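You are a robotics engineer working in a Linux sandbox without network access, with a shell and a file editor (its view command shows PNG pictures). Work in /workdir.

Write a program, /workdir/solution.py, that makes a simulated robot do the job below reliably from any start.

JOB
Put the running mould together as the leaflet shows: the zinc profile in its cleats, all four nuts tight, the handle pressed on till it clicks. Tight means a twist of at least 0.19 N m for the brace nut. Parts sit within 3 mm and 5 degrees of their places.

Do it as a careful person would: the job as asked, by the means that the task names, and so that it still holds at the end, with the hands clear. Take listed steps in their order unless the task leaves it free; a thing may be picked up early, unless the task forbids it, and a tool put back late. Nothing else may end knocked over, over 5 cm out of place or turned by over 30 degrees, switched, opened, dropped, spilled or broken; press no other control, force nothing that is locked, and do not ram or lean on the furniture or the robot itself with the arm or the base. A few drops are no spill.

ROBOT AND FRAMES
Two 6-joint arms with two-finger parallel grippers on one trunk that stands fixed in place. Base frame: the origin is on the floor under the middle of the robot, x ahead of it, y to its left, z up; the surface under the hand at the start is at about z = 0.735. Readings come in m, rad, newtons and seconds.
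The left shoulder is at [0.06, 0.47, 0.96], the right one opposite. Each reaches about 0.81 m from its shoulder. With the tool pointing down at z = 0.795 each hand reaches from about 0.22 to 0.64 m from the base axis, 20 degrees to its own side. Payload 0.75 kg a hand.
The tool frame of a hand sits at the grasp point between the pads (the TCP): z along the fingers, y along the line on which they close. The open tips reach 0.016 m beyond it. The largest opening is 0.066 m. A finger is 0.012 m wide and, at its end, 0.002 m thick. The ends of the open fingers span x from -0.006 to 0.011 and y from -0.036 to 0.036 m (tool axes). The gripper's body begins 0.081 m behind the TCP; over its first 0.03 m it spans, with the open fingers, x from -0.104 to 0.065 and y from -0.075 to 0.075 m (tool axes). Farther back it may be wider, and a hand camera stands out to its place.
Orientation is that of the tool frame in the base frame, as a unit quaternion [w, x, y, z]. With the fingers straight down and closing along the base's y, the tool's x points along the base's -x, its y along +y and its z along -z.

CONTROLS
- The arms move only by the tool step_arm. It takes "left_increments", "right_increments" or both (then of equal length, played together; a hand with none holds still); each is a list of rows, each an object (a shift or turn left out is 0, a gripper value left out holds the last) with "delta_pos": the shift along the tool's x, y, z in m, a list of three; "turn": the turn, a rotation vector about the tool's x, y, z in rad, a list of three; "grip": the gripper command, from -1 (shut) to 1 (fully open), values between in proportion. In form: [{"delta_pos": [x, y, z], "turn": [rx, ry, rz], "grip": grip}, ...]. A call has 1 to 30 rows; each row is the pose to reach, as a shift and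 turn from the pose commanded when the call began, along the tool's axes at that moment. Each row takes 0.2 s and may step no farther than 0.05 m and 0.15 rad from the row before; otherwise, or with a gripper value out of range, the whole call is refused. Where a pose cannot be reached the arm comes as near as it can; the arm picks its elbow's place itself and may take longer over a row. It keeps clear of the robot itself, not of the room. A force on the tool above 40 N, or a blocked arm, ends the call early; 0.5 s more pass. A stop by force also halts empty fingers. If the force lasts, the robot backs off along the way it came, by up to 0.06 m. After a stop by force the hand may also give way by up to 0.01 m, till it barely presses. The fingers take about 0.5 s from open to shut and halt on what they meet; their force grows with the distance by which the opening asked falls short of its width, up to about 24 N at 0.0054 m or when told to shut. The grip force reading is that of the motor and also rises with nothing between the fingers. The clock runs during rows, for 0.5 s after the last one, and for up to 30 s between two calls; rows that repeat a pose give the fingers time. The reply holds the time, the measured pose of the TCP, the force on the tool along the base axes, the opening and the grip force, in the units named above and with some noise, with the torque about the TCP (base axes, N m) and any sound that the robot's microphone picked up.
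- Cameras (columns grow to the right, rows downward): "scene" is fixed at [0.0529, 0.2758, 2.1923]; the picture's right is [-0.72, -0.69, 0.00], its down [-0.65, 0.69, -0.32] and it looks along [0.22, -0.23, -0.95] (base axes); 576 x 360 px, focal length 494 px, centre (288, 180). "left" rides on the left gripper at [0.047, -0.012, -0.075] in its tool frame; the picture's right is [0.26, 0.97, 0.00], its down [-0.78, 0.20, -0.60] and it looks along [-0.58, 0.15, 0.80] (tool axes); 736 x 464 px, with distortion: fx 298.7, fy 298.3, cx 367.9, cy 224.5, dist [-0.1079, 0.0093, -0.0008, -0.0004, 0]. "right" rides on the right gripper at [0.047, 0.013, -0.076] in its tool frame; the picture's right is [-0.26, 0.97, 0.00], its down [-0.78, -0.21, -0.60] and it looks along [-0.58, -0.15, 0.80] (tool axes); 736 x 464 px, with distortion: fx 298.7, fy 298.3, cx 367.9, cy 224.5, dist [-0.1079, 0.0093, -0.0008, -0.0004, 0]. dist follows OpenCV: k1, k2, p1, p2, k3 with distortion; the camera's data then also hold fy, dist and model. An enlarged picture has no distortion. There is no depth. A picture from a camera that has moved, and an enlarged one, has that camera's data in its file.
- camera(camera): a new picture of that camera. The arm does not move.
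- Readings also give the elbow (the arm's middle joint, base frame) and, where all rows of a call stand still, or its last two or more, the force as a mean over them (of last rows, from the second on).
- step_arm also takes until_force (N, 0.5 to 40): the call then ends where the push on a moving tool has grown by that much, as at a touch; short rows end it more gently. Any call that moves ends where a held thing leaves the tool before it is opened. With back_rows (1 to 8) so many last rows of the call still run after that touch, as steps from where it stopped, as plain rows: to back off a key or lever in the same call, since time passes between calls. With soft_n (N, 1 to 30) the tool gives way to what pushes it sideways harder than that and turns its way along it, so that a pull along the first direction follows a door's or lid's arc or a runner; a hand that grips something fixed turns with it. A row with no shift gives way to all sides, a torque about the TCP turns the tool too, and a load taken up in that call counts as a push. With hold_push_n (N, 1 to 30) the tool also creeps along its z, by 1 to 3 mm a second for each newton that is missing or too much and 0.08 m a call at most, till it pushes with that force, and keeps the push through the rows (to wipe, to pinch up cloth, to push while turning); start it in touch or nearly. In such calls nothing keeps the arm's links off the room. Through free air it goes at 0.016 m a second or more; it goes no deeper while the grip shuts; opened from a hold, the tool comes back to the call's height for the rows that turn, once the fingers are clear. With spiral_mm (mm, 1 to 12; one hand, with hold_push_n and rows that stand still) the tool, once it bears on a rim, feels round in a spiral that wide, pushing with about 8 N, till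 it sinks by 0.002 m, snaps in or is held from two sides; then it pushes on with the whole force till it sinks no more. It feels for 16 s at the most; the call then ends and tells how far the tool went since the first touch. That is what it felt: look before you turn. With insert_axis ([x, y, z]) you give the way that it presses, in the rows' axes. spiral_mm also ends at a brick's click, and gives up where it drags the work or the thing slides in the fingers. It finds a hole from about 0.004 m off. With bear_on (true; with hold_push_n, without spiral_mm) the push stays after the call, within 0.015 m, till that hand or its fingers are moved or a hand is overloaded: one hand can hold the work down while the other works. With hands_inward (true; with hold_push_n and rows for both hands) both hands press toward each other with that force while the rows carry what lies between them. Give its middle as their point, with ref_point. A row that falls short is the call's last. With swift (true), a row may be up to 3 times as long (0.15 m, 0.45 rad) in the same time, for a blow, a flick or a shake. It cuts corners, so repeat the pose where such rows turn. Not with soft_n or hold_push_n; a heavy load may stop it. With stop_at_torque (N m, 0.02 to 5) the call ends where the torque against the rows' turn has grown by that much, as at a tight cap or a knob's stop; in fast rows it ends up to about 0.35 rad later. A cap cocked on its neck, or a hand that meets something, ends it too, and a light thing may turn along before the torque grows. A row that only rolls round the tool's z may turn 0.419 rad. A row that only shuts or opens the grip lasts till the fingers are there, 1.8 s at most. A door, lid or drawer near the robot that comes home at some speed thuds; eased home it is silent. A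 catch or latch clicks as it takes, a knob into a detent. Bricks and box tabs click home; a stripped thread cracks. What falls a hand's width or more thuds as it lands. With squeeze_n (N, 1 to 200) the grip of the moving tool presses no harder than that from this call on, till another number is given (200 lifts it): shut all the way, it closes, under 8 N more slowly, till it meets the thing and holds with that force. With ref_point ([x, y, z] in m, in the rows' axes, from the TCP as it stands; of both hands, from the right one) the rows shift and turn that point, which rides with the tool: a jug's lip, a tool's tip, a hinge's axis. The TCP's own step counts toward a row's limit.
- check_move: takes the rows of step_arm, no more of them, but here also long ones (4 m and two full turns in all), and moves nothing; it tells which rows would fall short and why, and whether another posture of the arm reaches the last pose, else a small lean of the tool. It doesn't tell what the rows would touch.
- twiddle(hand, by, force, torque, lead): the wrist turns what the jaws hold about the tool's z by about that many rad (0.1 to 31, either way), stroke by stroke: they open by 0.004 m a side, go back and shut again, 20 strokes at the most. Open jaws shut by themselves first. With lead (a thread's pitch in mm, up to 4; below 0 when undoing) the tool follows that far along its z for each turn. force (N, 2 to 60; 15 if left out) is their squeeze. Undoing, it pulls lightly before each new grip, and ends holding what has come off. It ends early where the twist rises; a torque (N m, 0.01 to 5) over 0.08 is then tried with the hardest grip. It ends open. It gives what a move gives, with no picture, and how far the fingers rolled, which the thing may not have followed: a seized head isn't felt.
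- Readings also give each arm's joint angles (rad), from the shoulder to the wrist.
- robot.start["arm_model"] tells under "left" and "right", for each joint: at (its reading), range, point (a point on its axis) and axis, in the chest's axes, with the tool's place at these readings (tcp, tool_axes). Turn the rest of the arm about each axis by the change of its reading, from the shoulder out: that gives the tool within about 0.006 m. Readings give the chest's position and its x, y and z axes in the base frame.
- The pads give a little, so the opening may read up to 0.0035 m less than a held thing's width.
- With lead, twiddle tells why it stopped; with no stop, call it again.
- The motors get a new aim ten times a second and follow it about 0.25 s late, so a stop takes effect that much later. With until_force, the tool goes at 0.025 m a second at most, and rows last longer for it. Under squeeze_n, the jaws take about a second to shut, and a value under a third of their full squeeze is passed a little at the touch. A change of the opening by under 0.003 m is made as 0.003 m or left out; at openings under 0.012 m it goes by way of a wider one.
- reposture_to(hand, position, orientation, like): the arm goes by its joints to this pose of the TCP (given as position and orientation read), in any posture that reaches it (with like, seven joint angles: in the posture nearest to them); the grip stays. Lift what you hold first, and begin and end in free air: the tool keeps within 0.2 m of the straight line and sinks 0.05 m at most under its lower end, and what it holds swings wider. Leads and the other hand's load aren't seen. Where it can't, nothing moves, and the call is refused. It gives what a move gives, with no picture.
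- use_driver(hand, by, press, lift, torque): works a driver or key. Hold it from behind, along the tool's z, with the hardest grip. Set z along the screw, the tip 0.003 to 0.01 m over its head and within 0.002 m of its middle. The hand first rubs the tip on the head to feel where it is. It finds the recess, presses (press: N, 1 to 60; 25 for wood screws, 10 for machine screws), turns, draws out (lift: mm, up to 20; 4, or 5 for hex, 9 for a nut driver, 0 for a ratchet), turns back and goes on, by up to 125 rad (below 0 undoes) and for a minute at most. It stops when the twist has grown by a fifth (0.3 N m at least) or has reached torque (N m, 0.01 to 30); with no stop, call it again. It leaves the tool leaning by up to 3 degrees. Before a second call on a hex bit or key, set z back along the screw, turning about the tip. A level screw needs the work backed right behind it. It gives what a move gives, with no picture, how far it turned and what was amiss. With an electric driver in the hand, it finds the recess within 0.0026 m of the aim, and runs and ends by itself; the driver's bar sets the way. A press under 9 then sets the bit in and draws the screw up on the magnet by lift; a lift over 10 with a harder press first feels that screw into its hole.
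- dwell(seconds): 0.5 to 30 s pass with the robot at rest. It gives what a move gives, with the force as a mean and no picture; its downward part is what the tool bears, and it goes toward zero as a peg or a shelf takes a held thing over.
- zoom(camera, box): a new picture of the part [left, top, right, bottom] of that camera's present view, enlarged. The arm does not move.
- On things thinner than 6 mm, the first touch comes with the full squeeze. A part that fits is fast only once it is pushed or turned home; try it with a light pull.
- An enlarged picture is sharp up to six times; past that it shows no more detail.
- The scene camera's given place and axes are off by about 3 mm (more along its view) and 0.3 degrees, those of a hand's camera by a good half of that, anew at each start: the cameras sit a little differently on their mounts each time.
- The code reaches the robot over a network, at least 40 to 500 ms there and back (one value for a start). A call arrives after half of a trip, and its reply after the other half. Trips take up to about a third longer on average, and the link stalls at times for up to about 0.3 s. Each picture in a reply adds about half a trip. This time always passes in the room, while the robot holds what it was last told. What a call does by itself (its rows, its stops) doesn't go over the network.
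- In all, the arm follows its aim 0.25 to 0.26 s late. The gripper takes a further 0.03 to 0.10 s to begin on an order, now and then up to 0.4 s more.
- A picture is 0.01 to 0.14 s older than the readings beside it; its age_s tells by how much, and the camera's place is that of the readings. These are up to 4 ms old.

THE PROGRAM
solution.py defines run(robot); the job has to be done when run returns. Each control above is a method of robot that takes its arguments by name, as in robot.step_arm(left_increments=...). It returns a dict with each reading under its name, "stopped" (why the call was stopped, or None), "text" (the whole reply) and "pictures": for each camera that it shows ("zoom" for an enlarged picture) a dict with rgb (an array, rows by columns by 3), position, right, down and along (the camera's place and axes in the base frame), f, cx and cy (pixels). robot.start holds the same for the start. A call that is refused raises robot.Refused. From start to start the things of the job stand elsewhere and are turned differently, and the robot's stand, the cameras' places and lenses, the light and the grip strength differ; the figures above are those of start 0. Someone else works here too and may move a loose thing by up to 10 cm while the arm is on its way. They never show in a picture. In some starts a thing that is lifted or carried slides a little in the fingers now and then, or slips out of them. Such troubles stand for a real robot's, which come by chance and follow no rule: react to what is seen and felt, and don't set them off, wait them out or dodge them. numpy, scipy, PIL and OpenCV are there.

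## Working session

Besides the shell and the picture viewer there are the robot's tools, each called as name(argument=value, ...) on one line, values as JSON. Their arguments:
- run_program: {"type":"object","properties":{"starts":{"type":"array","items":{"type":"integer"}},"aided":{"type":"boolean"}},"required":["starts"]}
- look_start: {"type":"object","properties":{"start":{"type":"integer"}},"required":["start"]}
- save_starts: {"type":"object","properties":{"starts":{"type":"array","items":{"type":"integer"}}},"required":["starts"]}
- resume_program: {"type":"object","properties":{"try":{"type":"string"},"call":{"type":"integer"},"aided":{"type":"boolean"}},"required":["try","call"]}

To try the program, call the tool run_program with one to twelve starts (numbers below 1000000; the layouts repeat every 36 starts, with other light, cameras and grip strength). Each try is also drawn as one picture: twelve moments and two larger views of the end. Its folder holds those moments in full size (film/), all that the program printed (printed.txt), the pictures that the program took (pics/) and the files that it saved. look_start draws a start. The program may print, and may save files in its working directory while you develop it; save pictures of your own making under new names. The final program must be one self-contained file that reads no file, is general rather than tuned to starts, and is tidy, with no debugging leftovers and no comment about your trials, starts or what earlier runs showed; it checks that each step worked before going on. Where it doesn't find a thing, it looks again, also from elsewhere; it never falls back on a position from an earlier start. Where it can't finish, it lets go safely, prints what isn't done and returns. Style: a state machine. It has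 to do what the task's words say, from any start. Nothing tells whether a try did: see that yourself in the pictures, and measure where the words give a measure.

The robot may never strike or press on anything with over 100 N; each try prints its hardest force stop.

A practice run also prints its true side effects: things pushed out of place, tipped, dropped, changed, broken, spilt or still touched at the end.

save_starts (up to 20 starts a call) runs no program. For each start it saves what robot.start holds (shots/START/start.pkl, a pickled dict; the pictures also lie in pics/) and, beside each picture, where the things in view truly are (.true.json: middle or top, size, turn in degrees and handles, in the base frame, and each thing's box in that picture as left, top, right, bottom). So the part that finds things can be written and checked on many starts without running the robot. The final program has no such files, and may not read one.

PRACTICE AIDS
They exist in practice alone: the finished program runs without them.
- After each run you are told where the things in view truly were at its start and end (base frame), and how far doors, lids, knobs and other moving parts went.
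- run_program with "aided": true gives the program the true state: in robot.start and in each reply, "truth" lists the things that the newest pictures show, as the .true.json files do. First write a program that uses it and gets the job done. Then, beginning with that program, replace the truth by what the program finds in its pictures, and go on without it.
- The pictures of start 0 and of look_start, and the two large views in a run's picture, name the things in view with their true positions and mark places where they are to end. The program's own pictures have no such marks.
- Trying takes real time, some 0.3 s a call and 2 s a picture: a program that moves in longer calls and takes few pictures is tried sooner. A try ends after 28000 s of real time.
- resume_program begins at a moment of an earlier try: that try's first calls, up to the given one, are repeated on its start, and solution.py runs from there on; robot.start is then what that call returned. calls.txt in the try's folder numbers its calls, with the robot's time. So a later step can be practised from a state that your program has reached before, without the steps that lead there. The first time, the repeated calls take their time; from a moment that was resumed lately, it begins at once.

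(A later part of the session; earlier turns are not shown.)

```bash
cd /workdir && cat src/a_base.py src/b_shapes.py src/d_scene.py
```

```text
"""Puts the running mould together with two soft-jointed arms and their hand cameras.

Scene   keeps the pose of every part and the errors of both arms in one Kalman filter, fed by model edges.
Eyes    points the hand cameras and finds the parts.
Planner chooses grasps and paths that are in reach and clear of everything.
Job     is the state machine that goes through the leaflet's steps and checks each of them.
"""
import itertools
from collections import namedtuple

import cv2
import numpy as np
from scipy.spatial import ConvexHull
from scipy.spatial.transform import Rotation

MM = 1e-3
DEG = np.pi / 180
X, Y, Z = np.eye(3)


class Failed(Exception):
    """A step did not work out."""


# ---------------------------------------------------------------- poses (4 x 4, alone or stacked)

def pose(R=np.eye(3), p=(0, 0, 0)):
    R, p = np.asarray(R, float), np.asarray(p, float)
    T = np.zeros(np.broadcast_shapes(R.shape[:-2], p.shape[:-1]) + (4, 4))
    T[..., :3, :3], T[..., :3, 3], T[..., 3, 3] = R, p, 1
    return T


def shift(p):
    return pose(p=p)


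def rotation(vector):
    vector = np.asarray(vector, float)
    return Rotation.from_rotvec(vector.reshape(-1, 3)).as_matrix().reshape(vector.shape + (3,))


def spin(axis, angle):
    return pose(rotation(np.multiply.outer(angle, axis)))


def turn_of(T):
    return Rotation.from_matrix(T[..., :3, :3].reshape(-1, 3, 3)).as_rotvec().reshape(T.shape[:-2] + (3,))


def inv(T):
    R = np.swapaxes(T[..., :3, :3], -1, -2)
    return pose(R, -(R @ T[..., :3, 3:])[..., 0])


def carry(T, points):
    points = np.asarray(points, float)
    moved = points @ np.swapaxes(T[..., :3, :3], -1, -2)
    return moved + (T[..., :3, 3] if points.ndim == 1 else T[..., None, :3, 3])


def nudged(T, x):
    """T shifted by x[:3] and turned by x[3:] about its own origin, both along the outer axes."""
    return pose(rotation(x[..., 3:]) @ T[..., :3, :3], T[..., :3, 3] + x[..., :3])


def offset(T, goal):
    """The nudge that takes T to the goal."""
    return np.concatenate([goal[..., :3, 3] - T[..., :3, 3], turn_of(goal @ inv(T))], -1)


def norm(v):
    return np.linalg.norm(v, axis=-1)


def unit(v):
    return v / np.maximum(norm(v), 1e-12)[..., None]


def angle_between(a, b):
    return np.arccos(np.clip(np.sum(unit(a) * unit(b), -1), -1, 1))


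def levelled(T):
    """T turned about its origin, the shortest way, until its z is vertical."""
    up = Z if T[2, 2] > 0 else -Z
    return nudged(T, np.r_[0, 0, 0, unit(np.cross(T[:3, 2], up)) * angle_between(T[:3, 2], up)])


def heading(T):
    return np.arctan2(T[..., 1, 0], T[..., 0, 0])


def combinations(*values):
    return np.array(list(itertools.product(*values)), float).T


def sigmas(mm, deg):
    return np.r_[np.broadcast_to(mm, 3) * MM, np.broadcast_to(deg, 3) * DEG]


# ---------------------------------------------------------------- shapes (drawn in mm)

COLOURS = {'wood': (205, 165, 108), 'batten': (180, 148, 98), 'board': (88, 80, 73), 'table': (185, 148, 95),
           'cleat': (150, 82, 42), 'zinc': (125, 125, 122), 'steel': (150, 148, 145), 'brass': (170, 135, 48),
           'red': (165, 40, 32), 'hole': (45, 28, 15), 'black': (30, 28, 24), 'paper': (225, 222, 215)}


class Solid:
    """A convex piece. Its edges are looked for in pictures unless it is only a backdrop."""

    def __init__(self, corners, stuff, backdrop=False):
        self.corners = np.array(corners, float) * MM
        self.stuff, self.backdrop = stuff, backdrop
        hull = ConvexHull(self.corners)
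        self.planes = hull.equations[np.unique(hull.equations.round(6), axis=0, return_index=True)[1]]
        ends, faces = [], []
        for i, (triangle, neighbours) in enumerate(zip(hull.simplices, hull.neighbors)):
            for k, j in enumerate(neighbours):
                if j > i and hull.equations[i, :3] @ hull.equations[j, :3] < 1 - 1e-8:
                    ends.append(np.delete(triangle, k))
                    faces.append([hull.equations[i], hull.equations[j]])
        self.ends, self.faces = self.corners[np.array(ends)], np.array(faces)
        self.sharp = angle_between(self.faces[:, 0, :3], self.faces[:, 1, :3]) > 28 * DEG
        self.triangles = self.corners[hull.simplices]
        self.centre = (self.corners.min(0) + self.corners.max(0)) / 2
        self.radius = norm(self.corners - self.centre).max()

    def hit(self, origin, rays):
        """Distance along each ray to the piece (inf for a miss), and the normal there."""
        slope = rays @ self.planes[:, :3].T
        slope[np.abs(slope) < 1e-12] = 1e-12
        t = -(self.planes[:, :3] @ origin + self.planes[:, 3]) / slope
        entering = np.where(slope < 0, t, -np.inf)
        face = entering.argmax(1)
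        enter = entering[np.arange(len(rays)), face]
        met = (enter < np.where(slope > 0, t, np.inf).min(1)) & (enter > 0)
        return np.where(met, enter, np.inf), self.planes[face, :3]


def box(xs, ys, zs, stuff, backdrop=False):
    return Solid(list(itertools.product(xs, ys, zs)), stuff, backdrop)


def lathe(profile, stuff, x=0, y=0, sides=32, backdrop=False):
    angles = np.arange(sides) * 2 * np.pi / sides
    return Solid([(x + r * np.cos(a), y + r * np.sin(a), z) for z, r in profile for a in angles], stuff, backdrop)


def plate(xs, top, undersides, stuff):
    """A plate in convex strips, each given by the (y, z) along its underside."""
    return [Solid([(x, y, z) for x in xs for y, z in under + [(under[0][0], top), (under[-1][0], top)]], stuff)
            for under in undersides]


def bore(z, outward, radius, x=0):
    return lathe([(z - 0.1 * outward, radius), (z + 0.02 * outward, radius)], 'hole', x, sides=16)


def stud(x, y):
    return lathe([(84, 3), (104.6, 3), (105.6, 2.1)], 'steel', x, y, 16)


def board_shape():
    solids = [box((-179.5, 179.5), (-450, 450), (-9, 0), 'board'),
              box((-193, 600), (-900, 900), (-40, -9), 'table', backdrop=True)]
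    solids += [box((10, 119.5), (y - 5, y + 5), (0, 8), 'batten') for y in (250.4, 350.4)]
    solids += [box((4.4 + s * 1.5, 4.4 + s * 9.5), (-370.4, -220.4), (0, 18), 'batten') for s in (-1, 1)]
    solids += [box((89.7 + s * 9.6, 89.7 + s * 17.4), (y - 6, y + 6), (0, 15), 'batten')
               for s in (-1, 1) for y in (-215.4, -420)]
    return solids + [lathe([(0, 3), (12, 3)], 'batten', -50, y, 12, backdrop=True) for y in (280, 360)]


def slipper_shape():
    solids = [box((-125, 125), (-25, 25), (0, 13), 'wood')]
    for s in (-1, 1):
        solids += [box((s * 9.7, s * 125), (-25, 25), (13, 23), 'wood'), stud(s * 100, 0),
                   lathe([(23, 3), (84, 3)], 'batten', s * 100, 0, 16)]
    return solids


def stock_shape():
    solids = plate((-9, 9), 84, [[(42, 0), (27.8, 0), (25.8, 3)], [(25.8, 13.3), (-25.8, 13.3)],
                                 [(-25.8, 3), (-27.8, 0), (-41.8, 0)], [(-41.8, 51), (-69.5, 51)],
                                 [(-69.5, 51), (-99.8, 26.3), (-130, 25.4)], [(-130, 25.4), (-156.3, 11.6)],
                                 [(-156.3, 0), (-182, 0)]], 'wood')
    solids += [stud(0, -100), stud(0, -158), lathe([(84, 4), (93.8, 4), (96, 2.5)], 'steel', 0, 5.5, 16)]
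    for outer, slot, lip in ((-27, -33.5, -39.8), (-173, -166.5, -160.2)):
        solids += [box((-9, -12.2), (outer, slot), (1, 84), 'cleat'), box((-12.2, -16.7), (outer, lip), (1, 81), 'cleat')]
    return solids


def zinc_shape():
    body = plate((-1, 1), 79, [[(-66, 3), (-64, 0), (-52, 0)], [(-52, 2), (-45, 2.3), (-40, 5), (-29, 13.3)],
                               [(-29, 13.3), (-16, 15.3)],
                               [(-16, 11), (-5, 11), (2, 11.8), (9, 13.5), (16, 16.5), (22, 20.5), (26, 25), (32.5, 41)],
                               [(32.5, 41), (53.7, 41)], [(53.7, 0), (64, 0), (66, 3)]], 'zinc')
    return body + [Solid([(x, y, z) for x in (-1, 1) for y, z in ((66, 79), (64.2, 101.6), (39.8, 101.6), (38, 79))], 'zinc')]


def brace_shape(half):
    arc = np.linspace(-np.pi / 2, np.pi / 2, 13)
    rim = [(s * (half + 11.2 * np.cos(a)), 11.2 * np.sin(a), z) for s in (-1, 1) for a in arc for z in (0, 10)]
    return [Solid(rim, 'wood')] + [bore(z, way, 3.6, s * half) for s in (-1, 1) for z, way in ((10, 1), (0, -1))]


def pillar_shape():
    return [lathe([(0, 11), (60.9, 11)], 'cleat'), bore(60.9, 1, 3.65), bore(0, -1, 3.65)]


def nut_shape():
    return [lathe([(5, 12.75), (16, 12.75)], 'brass'), lathe([(0, 7.9), (5, 7.9)], 'brass'),
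            bore(16, 1, 3.35), bore(0, -1, 3.35)]


def handle_shape():
    return [lathe([(0, 10.85), (14, 10.85)], 'red'), lathe([(14, 10.85), (25.2, 15.35), (35.1, 15.35), (41, 10.9)], 'red'),
            bore(0, -1, 4.1)]


def leaflet_shape():
    return [Solid([(x + t, y, z) for x, z in ((0, 0), (140, 262)) for t in (0, 4) for y in (-210, 210)], 'paper')]


def finger_shape(side):
    """One finger, with its pad on the plane y = 0 of the tool's frame."""
    pieces = [[(-3.5, 17, 0, 3), (9, 17, 0, 3), (-17, -58, 2, 21), (-15, -64, 2, 21), (24, -44, 1.5, 21), (0, -25, 1, 18)],
              [(23, -42, 1.5, 23), (30, -49, 1.5, 23), (32, -56, 1.5, 23), (26, -66, 1.5, 23), (-14, -64, 2, 23)],
              [(x, z, 2.5, 24) for x in (-14, 25) for z in (-62, -95)]]
    return [Solid([(x, side * y, z) for x, z, *ys in piece for y in ys], 'black', True) for piece in pieces]


FINGERS = {side: finger_shape(side) for side in (-1, 1)}
PALM = [box((-40, 40), (-75, 75), (-125, -81), 'black', True), box((-104, -40), (-32, 32), (-128, -81), 'black', True),
        lathe([(-235, 38), (-125, 38)], 'black', sides=12, backdrop=True)]
CAMERA_CASE = box((40, 80), (-40, 40), (-125, -68), 'black', True)
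FOREARM = lathe([(-30, 42), (335, 42)], 'black', sides=12, backdrop=True)
TRUNK = ([box((-300, 181), (-610, 610), (800, 837), 'black', True)], pose())  # the plate that both arms stand on


# ---------------------------------------------------------------- the estimate of the scene

SEEN = 0.45  # the share of a part's edges that has to be found


def twist_block(T, axes, about):
    """The nudge at the point 'about' that follows from a nudge of T along the given axes."""
    return np.block([[axes, np.cross(axes.T, about - T[:3, 3]).T], [np.zeros((3, 3)), axes]])


class Node:
    """A frame whose pose in its parent's frame is uncertain."""

    def __init__(self, scene, parent, local, spread):
        self.scene, self.span = scene, scene.enrol(self, 6)
        self.attach(parent, local, spread)

    def attach(self, parent, local, spread):
        self.parent, self.local = parent, local
        self.scene.fade(self.span, 0, spread)

    def loosen(self, spread, pivot=None):
        """Allows for a chance shift, and a chance turn about the pivot (in the parent's frame)."""
        root = twist_block(self.local if pivot is None else shift(pivot), np.eye(3), self.local[:3, 3]) * spread
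        self.scene.covariance[self.span, self.span] += root @ root.T

    @property
    def world(self):
        return self.local if self.parent is None else self.parent.world @ self.local

    @property
    def place(self):
        return self.world[:3, 3]

    def twists(self, about):
        if self.parent is None:
            matrix, axes = np.zeros((6, len(self.scene.covariance))), np.eye(3)
        else:
            matrix, axes = self.parent.twists(about), self.parent.world[:3, :3]
        matrix[:, self.span] = twist_block(self.world, axes, about)
        return matrix

    def correct(self, x):
        self.local = nudged(self.local, x)


class Part(Node):
    """A thing on the table. Round parts have their axis along z."""

    def __init__(self, scene, name, kind, solids):
        super().__init__(scene, None, pose(), np.zeros(6))
        self.name, self.kind, self.solids = name, kind, solids
        self.round = kind in ('pillar', 'nut', 'handle')
        self.corners = np.concatenate([solid.corners for solid in solids if not solid.backdrop])
        self.middle = (self.corners.min(0) + self.corners.max(0)) / 2
        self.radius = norm(self.corners - self.middle).max()
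        self.known, self.step, self.ferried, self.fumbled = False, None, 0, 0

    @property
    def centre(self):
        return carry(self.world, self.middle)

    @property
    def body(self):
        return self.solids, self.world

    @property
    def held(self):
        return any(self.parent is arm.hand for arm in self.scene.arms)

    @property
    def riders(self):
        """The parts that are fitted onto this one, or onto those."""
        direct = [part for part in self.scene.parts if part.known and part.parent is self and self.kind != 'board']
        return direct + [rider for part in direct for rider in part.riders]

    def move_to(self, parent, T, spread):
        self.attach(parent, inv(parent.world) @ T, spread)
        self.known = True

    def lose(self):
        """Keeps the pose only as a hint where to look."""
        self.attach(None, self.world, np.zeros(6))
        self.known = False


class Scene:
    """All uncertain frames and their joint covariance."""

    def __init__(self):
        self.members, self.parts, self.arms = [], [], []
        self.covariance = np.zeros((0, 0))
        self.random = np.random.default_rng(0)

    def enrol(self, member, size):
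        self.members.append(member)
        self.covariance = np.pad(self.covariance, (0, size))
        return slice(len(self.covariance) - size, len(self.covariance))

    def add(self, name, kind, solids):
        self.parts.append(Part(self, name, kind, solids))
        return self.parts[-1]

    def named(self, name):
        return next(part for part in self.parts if part.name == name)

    def fade(self, span, kept, spread):
        self.covariance[span] *= kept
        self.covariance[:, span] *= kept
        self.covariance[span, span] += (1 - kept ** 2) * np.diag(spread ** 2)

    def correct(self, x):
        for member in self.members:
            if x[member.span].any():
                member.correct(x[member.span])

    def snapshot(self):
        return self.covariance.copy(), [dict(vars(member)) for member in self.members]

    def restore(self, snapshot):
        self.covariance = snapshot[0].copy()
        for member, state in zip(self.members, snapshot[1]):
            vars(member).update(state)

    def bodies(self, picture, without=()):
        """All that may show in the picture."""
        parts = [part.body for part in self.parts if part.known and part not in without]
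        return parts + [TRUNK] + (picture.blockers or [body for arm in self.arms for body in arm.bodies()])

    def outline(self, picture, parts, most=260):
        return Outline(picture, [part.body for part in parts], self.bodies(picture, parts), most)

    def doubt(self, node, base, about):
        """Root of the covariance of the node's pose against the base's, and the gain that maps it to all states."""
        relative = node.twists(about) - base.twists(about)
        root = np.linalg.cholesky(relative @ self.covariance @ relative.T + 1e-12 * np.eye(6))
        return root, np.linalg.solve(root, relative @ self.covariance).T

    def fit(self, picture, part, least=SEEN, along=None):
        """Corrects the estimate by the edges of the part and of those along with it, which are its riders unless given.

        The edges of a group count less, as it has some play. Gives the share of them found, or None if out of view.
        """
        parts = [part] + (part.riders if along is None else along)
        outline = self.outline(picture, parts)
        play = (0.15 if len(parts) == 1 else 1.5 if part.kind == 'board' else 0.3) * MM
        if len(outline) < 12:
            return None
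        root, gain = self.doubt(part, picture.anchor, part.place)
        u = self.search(outline, part.world, root)
        self.correct(gain @ u)
        share, information = 0.0, None
        for attempt, reach in enumerate((5, 3, 3)):
            if attempt == 1 or (attempt == 0 and norm(outline.slopes(part.world) @ root @ u) > 2 * len(outline) ** 0.5):
                outline = self.outline(picture, parts)
            if len(outline) < 12:
                share = None
                break
            step, information, share = self.refine(outline, part.world, root, u, reach, play)
            self.correct(gain @ step)
            u = u + step
        if share is None or share < least or norm(u) > 7:
            self.correct(-gain @ u)
            return share and min(share, least / 2)
        self.covariance -= gain @ (np.eye(6) - np.linalg.inv(information)) @ gain.T
        return share

    def search(self, outline, T, root):
        """The best-scoring correction, in standard deviations, from ever narrower random trials."""
        slopes = outline.slopes(T) @ root
        mean, cloud = np.zeros(6), np.eye(6) * 1.5
        for _ in range(9):
            width = np.sqrt(np.mean(np.sum((slopes @ cloud) ** 2, 1)))
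            if width < 1.5:
                break
            trials = mean + self.random.standard_normal((400, 6)) @ cloud.T
            trials[0] = mean
            scores = outline.scores(nudged(T, trials @ root.T), np.clip(width / 3, 1.5, 12))
            best = trials[np.argsort(0.002 * np.sum(trials ** 2, 1) - scores)[:24]]
            weights = np.linspace(1, 0.05, len(best)) ** 2
            mean = np.average(best, 0, weights)
            cloud = np.linalg.cholesky(1.2 * np.cov(best.T, aweights=weights) + 0.05 * cloud @ cloud.T)
        return mean

    @staticmethod
    def refine(outline, T, root, u, reach, play):
        """A robust least-squares step from u, the information that it rests on, and the share of edge that agrees."""
        found, clear = outline.match(T, reach)
        slopes = outline.slopes(T)
        noise = np.hypot(0.3, play * norm(slopes[:, :3]))
        slopes, step = slopes @ root, np.zeros(6)
        for width in np.linspace(reach / 2, 0, 7):
            agreeing = clear / (1 + ((found - slopes @ step) / np.maximum(width, 2.5 * noise)) ** 2) ** 2
            weights = agreeing / noise ** 2 / max(2, agreeing.sum() / 20)
            information = np.eye(6) + (slopes.T * weights) @ slopes
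            step = np.linalg.solve(information, (slopes.T * weights) @ found - u)
        return step, information, np.mean(clear * (np.abs(found - slopes @ step) < np.maximum(1.2, 3 * noise)))

    def absorb(self, picture):
        """Fits every known part to the picture, the best-anchored first. Gives the share of edge found for each."""
        eye, shares = picture.pose[:3, 3], {}
        parts = sorted((part for part in self.parts if part.known), key=lambda part: -part.radius / norm(part.centre - eye))
        riders = [rider for part in parts for rider in part.riders]
        for part in sorted(parts, key=lambda part: (part.kind != 'board', not part.riders)):
            if part not in riders:
                shares[part] = self.fit(picture, part)
                if part.riders and (shares[part] or 0) >= SEEN:
                    for member in (other for other in parts if other is part or other in part.riders):
                        shares.setdefault(member, self.fit(picture, member, along=[]))
        return shares
```

```bash
cd /workdir && cat src/e_arm.py src/f_space.py
```

```text
# ---------------------------------------------------------------- the arms

LINKS = np.array([(0, 0, 0), (0, 0, 0), (0.06, 0, 0.3), (0, 0, 0.3), (0, 0, 0), (0, 0, 0)])
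WRIST_TO_TOOL = 0.1997
LOWEST = np.array([-0.9, -1.6, 0.5, -2.4, -1.7, -2.85])
HIGHEST = np.array([1.9, 1.21, 2.9, 2.4, 2.1, 2.85])
STRAIGHT = 0.25  # the wrist does no work while it is bent by less than this
HOME = np.array([0.0, -0.25, 1.8, 0.0, 1.55, 0.0])
SAG = np.array([0.5, 26, 5, 0, 1, 0]) * 1e-3  # a joint rests within its FRICTION of this far from its aim
FRICTION = np.array([2.5, 21.5, 4, 1, 1, 2]) * 1e-3
LEARN = 0.4
DOWN = spin(Y, np.pi)
OPEN = 0.066


class Arm:
    """An arm: its kinematics with the errors learnt so far, and moves that allow for its joints' friction."""

    def __init__(self, rig, scene, side):
        self.rig, self.scene, self.side = rig, scene, side
        start, sign = rig.robot.start, 1 if side == 'right' else -1
        self.sign = sign
        self.shoulder = np.array(start['chest position']) + (0.06, -0.47 * sign, 0)
        self.axes = np.array([sign * Z, Y, Y, sign * Z, Y, sign * Z])
        self.errors, self.span = np.zeros(9), scene.enrol(self, 9)
        self.hand = Node(scene, self, pose(), sigmas(0.5, 0.12))
        self.q = None
        self.read(start)
        self.lens_place = carry(inv(self.reading), start['pictures'][side]['position'])
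        self.camera = Node(scene, self.hand, pose(), np.zeros(6))
        self.forget()
        self.view = Picture(start['pictures'][side], self)
        self.aim, self.synced = self.q.copy(), False
        self.sag = SAG
        self.load_width = 0
        scene.arms.append(self)

    def forget(self):
        """Takes the errors of the joints, of the shoulder's place and of the camera's mount to be unknown."""
        self.correct(-self.errors)
        self.scene.fade(self.span, 0, np.r_[np.array([0.6, 0.5, 0.6, 2, 2.2, 3]) * DEG, np.full(3, 3.5 * MM)])
        self.camera.attach(self.hand, shift(self.lens_place), sigmas(1.8, 0.3))

    def frames(self, q):
        """The frames of the six joints and of the tool, without the errors."""
        frames = [shift(self.shoulder)]
        for k in range(6):
            frames.append(frames[-1] @ shift(LINKS[k]) @ spin(self.axes[k], q[..., k]))
        return frames[1:] + [frames[-1] @ shift(WRIST_TO_TOOL * Z)]

    def solve(self, T, like=None):
        """Joint angles for a pose of the tool, without the errors; NaN beyond reach.

        The wrist bends the same way as in the joint angles 'like', or else the way that suits best.
        """
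        wrist = T[..., :3, 3] - T[..., :3, 2] * WRIST_TO_TOOL - self.shoulder
        upper, fore, kink = norm(LINKS[2]), norm(LINKS[3]), np.arctan2(LINKS[2, 0], LINKS[2, 2])
        cosine = (norm(wrist) ** 2 - upper ** 2 - fore ** 2) / (2 * upper * fore)
        bend = np.arccos(np.clip(cosine, -1, 1))
        swing = np.arctan2(wrist[..., 1], wrist[..., 0])
        pitch = (np.arctan2(norm(wrist[..., :2]), wrist[..., 2]) - kink
                 - np.arctan2(fore * np.sin(bend), upper + fore * np.cos(bend)))
        rest = inv(spin(Z, swing) @ spin(Y, pitch + bend + kink)) @ T
        sign = self.sign
        q = np.stack([sign * swing, pitch, bend + kink, sign * np.arctan2(rest[..., 1, 2], rest[..., 0, 2]),
                      np.arccos(np.clip(rest[..., 2, 2], -1, 1)), sign * np.arctan2(rest[..., 2, 1], -rest[..., 2, 0])], -1)
        q = np.where(np.abs(cosine)[..., None] > 1, np.nan, q)
        flipped = q * (1, 1, 1, 1, -1, 1) - np.pi * np.sign(q) * (0, 0, 0, 1, 0, 1)
        flip = self.margin(q) < np.minimum(self.margin(flipped), 0.3) if like is None else like[..., 4] < 0
        return np.where(np.asarray(flip)[..., None], flipped, q)

    def tool_at(self, q):
        return shift(self.errors[6:]) @ self.frames(q + self.errors[:6])[-1] @ self.hand.local

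    def joints_for(self, T, like=None):
        return self.solve(shift(-self.errors[6:]) @ T @ inv(self.hand.local), like) - self.errors[:6]

    @staticmethod
    def margin(q):
        """How far the joints are from their limits; negative beyond them."""
        limits = np.minimum(q - LOWEST, HIGHEST - q).min(-1)
        return np.nan_to_num(np.minimum(limits, np.abs(q[..., 4]) - STRAIGHT), nan=-1.0)

    def read(self, reply):
        w, x, y, z = reply[self.side + '_orientation']
        self.reading = pose(Rotation.from_quat([x, y, z, w]).as_matrix(), reply[self.side + '_position'])
        self.width, self.squeeze = reply[self.side + '_width'], reply[self.side + '_grasp_force']
        self.force, self.moment = np.array(reply[self.side + '_wrist_force']), np.array(reply[self.side + '_moment'])
        rough = np.delete(reply[self.side + '_joint angles'], 2)
        q = self.solve(self.reading, rough)
        q = q if np.all(np.abs(q - rough) < 0.05) else rough
        if self.q is not None:
            kept = np.exp(-np.sum(np.maximum(np.abs(q - self.q) - 0.002, 0)) / 1.2)
            self.scene.fade(self.hand.span, kept, sigmas(0.5, 0.12))
            self.hand.local = nudged(pose(), kept * offset(pose(), self.hand.local))
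        self.q = q
        self.remainder = inv(self.frames(q)[-1]) @ self.reading
        self.correct(np.zeros(9))

    def correct(self, x):
        self.errors = self.errors + x
        self.joints = shift(self.errors[6:]) @ np.array(self.frames(self.q + self.errors[:6]))
        self.world = self.joints[-1] @ self.remainder

    def twists(self, about):
        axes = np.einsum('kij,kj->ki', self.joints[:6, :3, :3], self.axes)
        matrix = np.zeros((6, len(self.scene.covariance)))
        matrix[:, self.span] = np.c_[np.c_[np.cross(axes, about - self.joints[:6, :3, 3]), axes].T, np.eye(6)[:, :3]]
        return matrix

    @property
    def tool(self):
        return self.hand.world

    @property
    def load(self):
        return next((part for part in self.scene.parts if part.parent is self.hand), None)

    def bodies(self):
        tool = self.tool
        fingers = [(FINGERS[side], tool @ shift(side * self.width / 2 * Y)) for side in (-1, 1)]
        return fingers + [(PALM, tool), ([FOREARM], self.joints[2])]

    def send(self, aims, width=None, **options):
        """Commands these joint angles, a row for each."""
        for first in range(0, len(aims), 30):
            chunk = np.array(aims[first:first + 30])
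            steps = inv(self.frames(self.aim)[-1]) @ self.frames(chunk)[-1]
            rows = [{'delta_pos': step[:3, 3].tolist(), 'turn': turn_of(step).tolist()} for step in steps]
            if width is not None:
                for row in rows:
                    row['grip'] = float(np.clip(2 * width / OPEN - 1, -1, 1))
            reply = self.rig.call('step_arm', **{self.side + '_increments': rows}, **options)
            self.aim = chunk[-1]
            if reply['stopped']:
                self.lose_aim()
            part = self.load
            if part and self.width < 0.4 * self.load_width:
                part.lose()
                raise Failed('the %s slipped out of the fingers' % part.name)
            if reply['stopped']:
                break
        return reply

    def lose_aim(self):
        self.aim, self.synced = self.q - SAG, False

    def sync(self):
        """Commands the aim outright, as increments drift and a stop loses it. The hand has to be in free air."""
        if not self.synced:
            self.aim = np.clip(self.q - SAG - FRICTION, LOWEST - 0.1, HIGHEST + 0.05)
        T = self.frames(self.aim)[-1]
        self.rig.call('reposture_to', hand=self.side, position=T[:3, 3].tolist(),
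                      orientation=np.roll(Rotation.from_matrix(T[:3, :3]).as_quat(), 1).tolist(),
                      like=np.insert(self.aim, 2, 0).tolist())
        self.synced = True

    def paced(self, aims, pace):
        """The same way from the present aim, in rows of at most pace metres."""
        rows, last = [], self.aim
        for aim in aims:
            trace = self.frames(last + np.linspace(0, 1, 9)[:, None] * (aim - last))[-1]
            steps = offset(trace[:-1], trace[1:])
            count = int(np.ceil(8 * max(norm(steps[:, :3]).max() / pace, norm(steps[:, 3:]).max() / 0.13, 1e-3)))
            rows += [last + (aim - last) * (k + 1) / count for k in range(count)]
            last = aim
        return rows

    def follow(self, path, pace=0.04, width=None, **options):
        """Goes through these joint angles, each commanded beyond by what its friction will hold back."""
        aims, last, resting = [], self.q, self.q
        lag = np.clip(self.q - self.aim, self.sag - FRICTION, self.sag + FRICTION)
        for q in path:
            moving = np.abs(q - resting) > 8e-4
            before, lag = lag, np.where(moving, self.sag - np.sign(q - resting) * FRICTION, lag)
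            aims += [last - lag, q - lag] if np.abs(lag - before).max() > 0.01 else [q - lag]
            last, resting = q, np.where(moving, q, resting)
        aims = self.paced(aims, pace)
        return self.send(aims + aims[-1:], width, **options)

    def glide(self, goal, pace=0.01, width=None, **options):
        """Takes the tool along a straight line to the goal."""
        whole = offset(self.tool, goal)
        count = int(np.ceil(norm(whole[:3]) / pace + 1e-6))
        path = self.joints_for(nudged(self.tool, np.outer(np.arange(1, count + 1) / count, whole)), self.q)
        if self.margin(path[-1]) < -0.15 or np.isnan(path).any():
            raise Failed('out of the %s hand\'s reach' % self.side)
        return self.follow(path, 2 * pace, width, **options)

    def rise(self, height):
        """Takes the tool straight up, as far towards this height as it reaches."""
        goals = shift(np.outer(np.linspace(height, 0, 12), Z)) @ self.tool
        self.glide(goals[np.argmax(self.margin(self.joints_for(goals, self.q)) > min(self.margin(self.q), 0) - 0.05)])

    def edge(self, goal, point, free=True):
        """One small step that brings a point of the tool's frame to where the goal puts it, by the surest joints.

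        In free air the joints' sag is learnt from how far they went.
        """
        here = carry(self.tool, point)
        weights = 1 / sigmas((0.25, 0.25, 0.6), (0.5, 0.5, 0.2))
        wanted = np.r_[carry(goal, point) - here, offset(self.tool, goal)[3:]] * weights
        slopes = self.twists(here)[:, self.span][:, :6] * weights[:, None]
        choices = []
        for shoulder, elbow in itertools.product((0, 1), (0, 1)):
            used = slopes * (1, shoulder, elbow, 1, 1, 1)
            change = np.linalg.solve(used.T @ used + np.eye(6) / 0.025 ** 2, used.T @ wanted)
            reverses = change[1] * (self.q - self.aim - self.sag)[1] > 0
            choices.append((np.sum((used @ change - wanted) ** 2) + 0.5 * shoulder + 2.5 * elbow + 5 * reverses, change))
        change = min(choices, key=lambda choice: choice[0])[1]
        way = np.sign(change) * (np.abs(change) > np.array([0.6, 0.5, 1, 1, 1, 1.5]) * 1e-3)
        aim = np.where(way, self.q + change - self.sag + way * FRICTION, self.aim)
        if not self.send(self.paced([aim], 0.015))['stopped'] and free:
            lag = self.q - self.aim
            sag = self.sag + LEARN * np.abs(way) * np.clip(lag - self.sag + way * FRICTION, -0.01, 0.01)
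            self.sag = np.clip(sag, SAG - 0.02, SAG + 0.02)

    def settle(self, goal, point, within, tries=8):
        """Edges until a point of the tool's frame is where the goal puts it. Gives the miss, with height counting less."""
        for attempt in range(tries + 1):
            miss = norm((carry(goal, point) - carry(self.tool, point)) * (1, 1, 0.4))
            if attempt == tries or self.force[2] > 18 or (miss < within and norm(offset(self.tool, goal)[3:] * (1, 1, 2.5)) < 1 * DEG):
                return miss
            self.edge(goal, point)

    def grip(self, width, **options):
        return self.send([self.aim] * 3, width, **options)


class Overhead:
    """The fixed camera above the table."""

    def __init__(self, rig, scene):
        self.side, self.scene, self.reading = 'scene', scene, pose()
        self.lens_place = np.array(rig.robot.start['pictures']['scene']['position'])
        self.camera = Node(scene, None, shift(self.lens_place), sigmas((3, 3, 6), 0.3))


class Rig:
    """The robot with both arms; every reply updates their readings."""

    def __init__(self, robot, scene):
        self.robot, self.clicks = robot, 0
        self.left, self.right = self.arms = [Arm(self, scene, side) for side in ('left', 'right')]
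        self.overhead = Overhead(self, scene)

    def call(self, control, **arguments):
        reply = getattr(self.robot, control)(**arguments)
        self.clicks += any(sound in reply['text'].partition('heard')[2] for sound in ('click', 'snap'))
        for arm in self.arms:
            if arm.side + '_position' in reply:
                arm.read(reply)
        return reply

    def other(self, arm):
        return self.left if arm is self.right else self.right

    def photograph(self, arm):
        return Picture(self.call('camera', camera=arm.side)['pictures'][arm.side], arm)

    def enlarge(self, arm, point, radius):
        """An enlarged picture of what lies within the radius of the point."""
        view = arm.view
        half = view.size * np.clip(radius * view.focal[1] / norm(point - arm.camera.place) / view.size[1], 0.085, 0.49)
        middle = np.clip(view.project(point), half, view.size - half)
        area = np.r_[middle - half, middle + half].astype(int).tolist()
        return Picture(self.call('zoom', camera=arm.side, box=area)['pictures']['zoom'], arm)


# ---------------------------------------------------------------- free space and paths

def skin(solids, spacing):
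    """Points on the pieces' surfaces, about spacing mm apart."""
    points = []
    for a, b, c in np.concatenate([solid.triangles for solid in solids]):
        steps = np.linspace(0, 1, int(max(norm(b - a), norm(c - a)) / (spacing * MM) * 1.5) + 2)
        u, v = (w.reshape(-1, 1) for w in np.meshgrid(steps, steps))
        points.append((a + u * (b - a) + v * (c - a))[(u + v)[:, 0] < 1.001])
    points = np.concatenate([solid.corners for solid in solids] + points)
    return points[np.unique(np.round(points / (spacing * MM)), axis=0, return_index=True)[1]]


FINGER_SKIN = {side: np.concatenate([skin(FINGERS[side][:1], 5), skin(FINGERS[side][1:], 10)]) for side in (-1, 1)}
PALM_SKIN = np.concatenate([skin(PALM[:2] + [CAMERA_CASE], 11), skin(PALM[2:], 30)])
FOREARM_SKIN = skin([FOREARM], 35)


def gaps(points, bodies, standing=True, far=0.04):
    """Least distance, up to 'far', of each set of points from the bodies. Standing bodies reach down to the floor."""
    flat = points.reshape(-1, 3)
    gap = np.full(len(flat), far)

    def beyond(subset, corners):
        low, high = corners.min(0) - standing * Z, corners.max(0)
        distance = np.maximum(low - flat[subset], flat[subset] - high).max(1)
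        return subset[distance < gap[subset]], distance[distance < gap[subset]]

    for solids, T in bodies:
        pieces = [carry(T, solid.corners) for solid in solids]
        top = max(corners[:, 2].max() for corners in pieces)
        near = beyond(np.flatnonzero(flat[:, 2] < top + far), np.concatenate(pieces))[0]
        for solid, corners in zip(solids, pieces):
            subset, distance = beyond(near, corners)
            if len(subset):
                planes = solid.planes @ inv(T)
                planes = planes[(planes[:, 2] > -0.3) | (not standing)]
                distance = np.maximum(distance, (flat[subset] @ planes[:, :3].T + planes[:, 3]).max(1))
                gap[subset] = np.minimum(gap[subset], distance)
    return gap.reshape(points.shape[:-1]).min(-1)


def hand_room(T, width, obstacles, far=0.04):
    """The hand's least distance from the obstacles at each of these poses of the tool."""
    fingers = np.concatenate([FINGER_SKIN[side] + side * width / 2 * Y for side in (-1, 1)])
    return np.minimum(gaps(carry(T, fingers), obstacles, far=far), gaps(carry(T, PALM_SKIN), obstacles, far=far) - 5 * MM)


class Space:
    """Tells where a hand has room, and takes it there."""

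    def __init__(self, rig, scene):
        self.rig, self.scene = rig, scene

    def obstacles(self, without=()):
        return [TRUNK] + [part.body for part in self.scene.parts if part.known and not part.held and part not in without]

    @staticmethod
    def room(arm, q, width, obstacles, load=None, far=0.04):
        """The arm's least distance, up to 'far', from the obstacles at each of these sets of joint angles."""
        result = []
        for first in range(0, len(q), 200):
            some = q[first:first + 200]
            tool = arm.tool_at(some)
            rooms = [hand_room(tool, width, obstacles, far),
                     gaps(carry(arm.frames(some)[2], FOREARM_SKIN), obstacles, far=far) - 5 * MM]
            result.append(np.min(rooms if load is None else rooms + [gaps(carry(tool, load), obstacles, far=far)], 0))
        return np.concatenate(result) if result else np.zeros(0)

    def apart(self, arm, q, other_q=None):
        """The arm's least distance from the other arm at each of these sets of joint angles."""
        other = self.rig.other(arm)
        other_q = other.q if other_q is None else other_q
        tool = other.tool_at(other_q)
        bodies = [(FINGERS[side], tool @ shift(side * OPEN / 2 * Y)) for side in (-1, 1)]
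        bodies += [(PALM + [CAMERA_CASE], tool), ([FOREARM], other.frames(other_q)[2])]
        bodies += [(other.load.solids, tool @ other.load.local)] if other.load else []
        points = np.concatenate([PALM_SKIN] + [FINGER_SKIN[side][::4] + side * OPEN / 2 * Y for side in (-1, 1)])
        points = np.concatenate([carry(arm.tool_at(q), points), carry(arm.frames(q)[2], FOREARM_SKIN)], 1)
        return gaps(points, bodies, standing=False)

    @staticmethod
    def raised(arm, q, rise):
        """Joint angles that lift the tool by rise, and draw it towards the shoulder as far as the reach demands."""
        T = shift(rise * Z) @ arm.tool_at(q)
        inward = unit((arm.shoulder - T[:3, 3] + T[:3, 2] * WRIST_TO_TOOL) * (1, 1, 0))
        q = arm.joints_for(shift(np.outer(np.arange(0, 0.2, 0.002), inward)) @ T, q)
        q = q[np.argmax(np.nan_to_num(q[:, 2]) >= LOWEST[2])]
        return np.clip(q, LOWEST - 0.05, HIGHEST + 0.05)

    @staticmethod
    def bridged(stops):
        """The same stops, with two more wherever the wrist passes through straight, so that it does so alone."""
        result = stops[:1]
        for a, b in zip(stops, stops[1:]):
            if a[4] * b[4] < 0:
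                middle = a + (b - a) * a[4] / (a[4] - b[4])
                result += [middle + np.sign(end[4]) * STRAIGHT * np.eye(6)[4] for end in (a, b)]
            result.append(b)
        return np.array(result)

    def ways(self, arm, goal):
        """Stops on the way to these joint angles: none, then ever higher ones, then detours, which have to be better."""
        ends, random = (arm.q, goal), self.scene.random
        yield [], 0
        for height in (0.88, 0.93, 0.98, 1.03, 1.08):
            yield [self.raised(arm, q, max(height - arm.tool_at(q)[2, 3], 0)) for q in ends], 0
        for _ in range(80):
            first, last = (self.raised(arm, q, random.uniform(0, 0.2)) for q in ends)
            middle = np.average([first, last, HOME], 0, random.uniform(size=3)) + random.normal(0, 0.25, 6)
            if arm.margin(middle) > 0:
                yield [first, middle, last], 6 * MM

    def route(self, arm, goal):
        """The plainest way to these joint angles that is well clear of everything."""
        ends = arm.tool_at(np.array([arm.q, goal]))
        load = carry(arm.load.local, skin(arm.load.solids, 10)) if arm.load else None
        obstacles, best = self.obstacles(), (-np.inf, None)
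        for stops, handicap in self.ways(arm, goal):
            if best[0] >= -handicap:
                break
            if np.isnan(stops).any():
                continue
            stops = self.bridged([arm.q] + stops + [goal])
            way = np.concatenate([np.linspace(a, b, int(np.abs(b - a).max() / 0.04) + 2) for a, b in zip(stops, stops[1:])])
            room = np.minimum(self.room(arm, way, arm.width, obstacles, load), self.apart(arm, way))
            strayed = norm(arm.tool_at(way)[:, None, :2, 3] - ends[:, :2, 3])
            wanted = np.minimum(room[[0, -1]] + 0.3 * strayed - 2 * MM, 0.022).min(1)
            best = max(best, ((room - wanted).min(), list(stops[1:])), key=lambda choice: choice[0])
        if best[0] < -0.014 or self.apart(arm, goal[None])[0] < 5 * MM:
            raise Failed('no free way for the %s hand' % arm.side)
        return best[1]

    def travel(self, arm, goal, width=None):
        """Takes the hand through free air to these joint angles."""
        for _ in range(3):
            if not arm.synced:
                arm.sync()
            arm.sag = SAG
            reply = arm.follow(self.route(arm, goal), *((0.025, None) if arm.load else (0.04, width)))
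            if not reply['stopped'] and np.abs(arm.q - goal).max() < 0.06:
                return
            arm.synced = False
        raise Failed('the %s hand did not get to its place' % arm.side)

    def park(self, but=None):
        """Takes the hands out of the way, the one that is nearer to its rest first."""
        for arm in sorted(self.rig.arms, key=lambda arm: norm(arm.tool[:3, 3] - arm.tool_at(HOME)[:3, 3])):
            if arm is not but and np.abs(arm.q - HOME).max() > 0.1:
                self.travel(arm, HOME)
```

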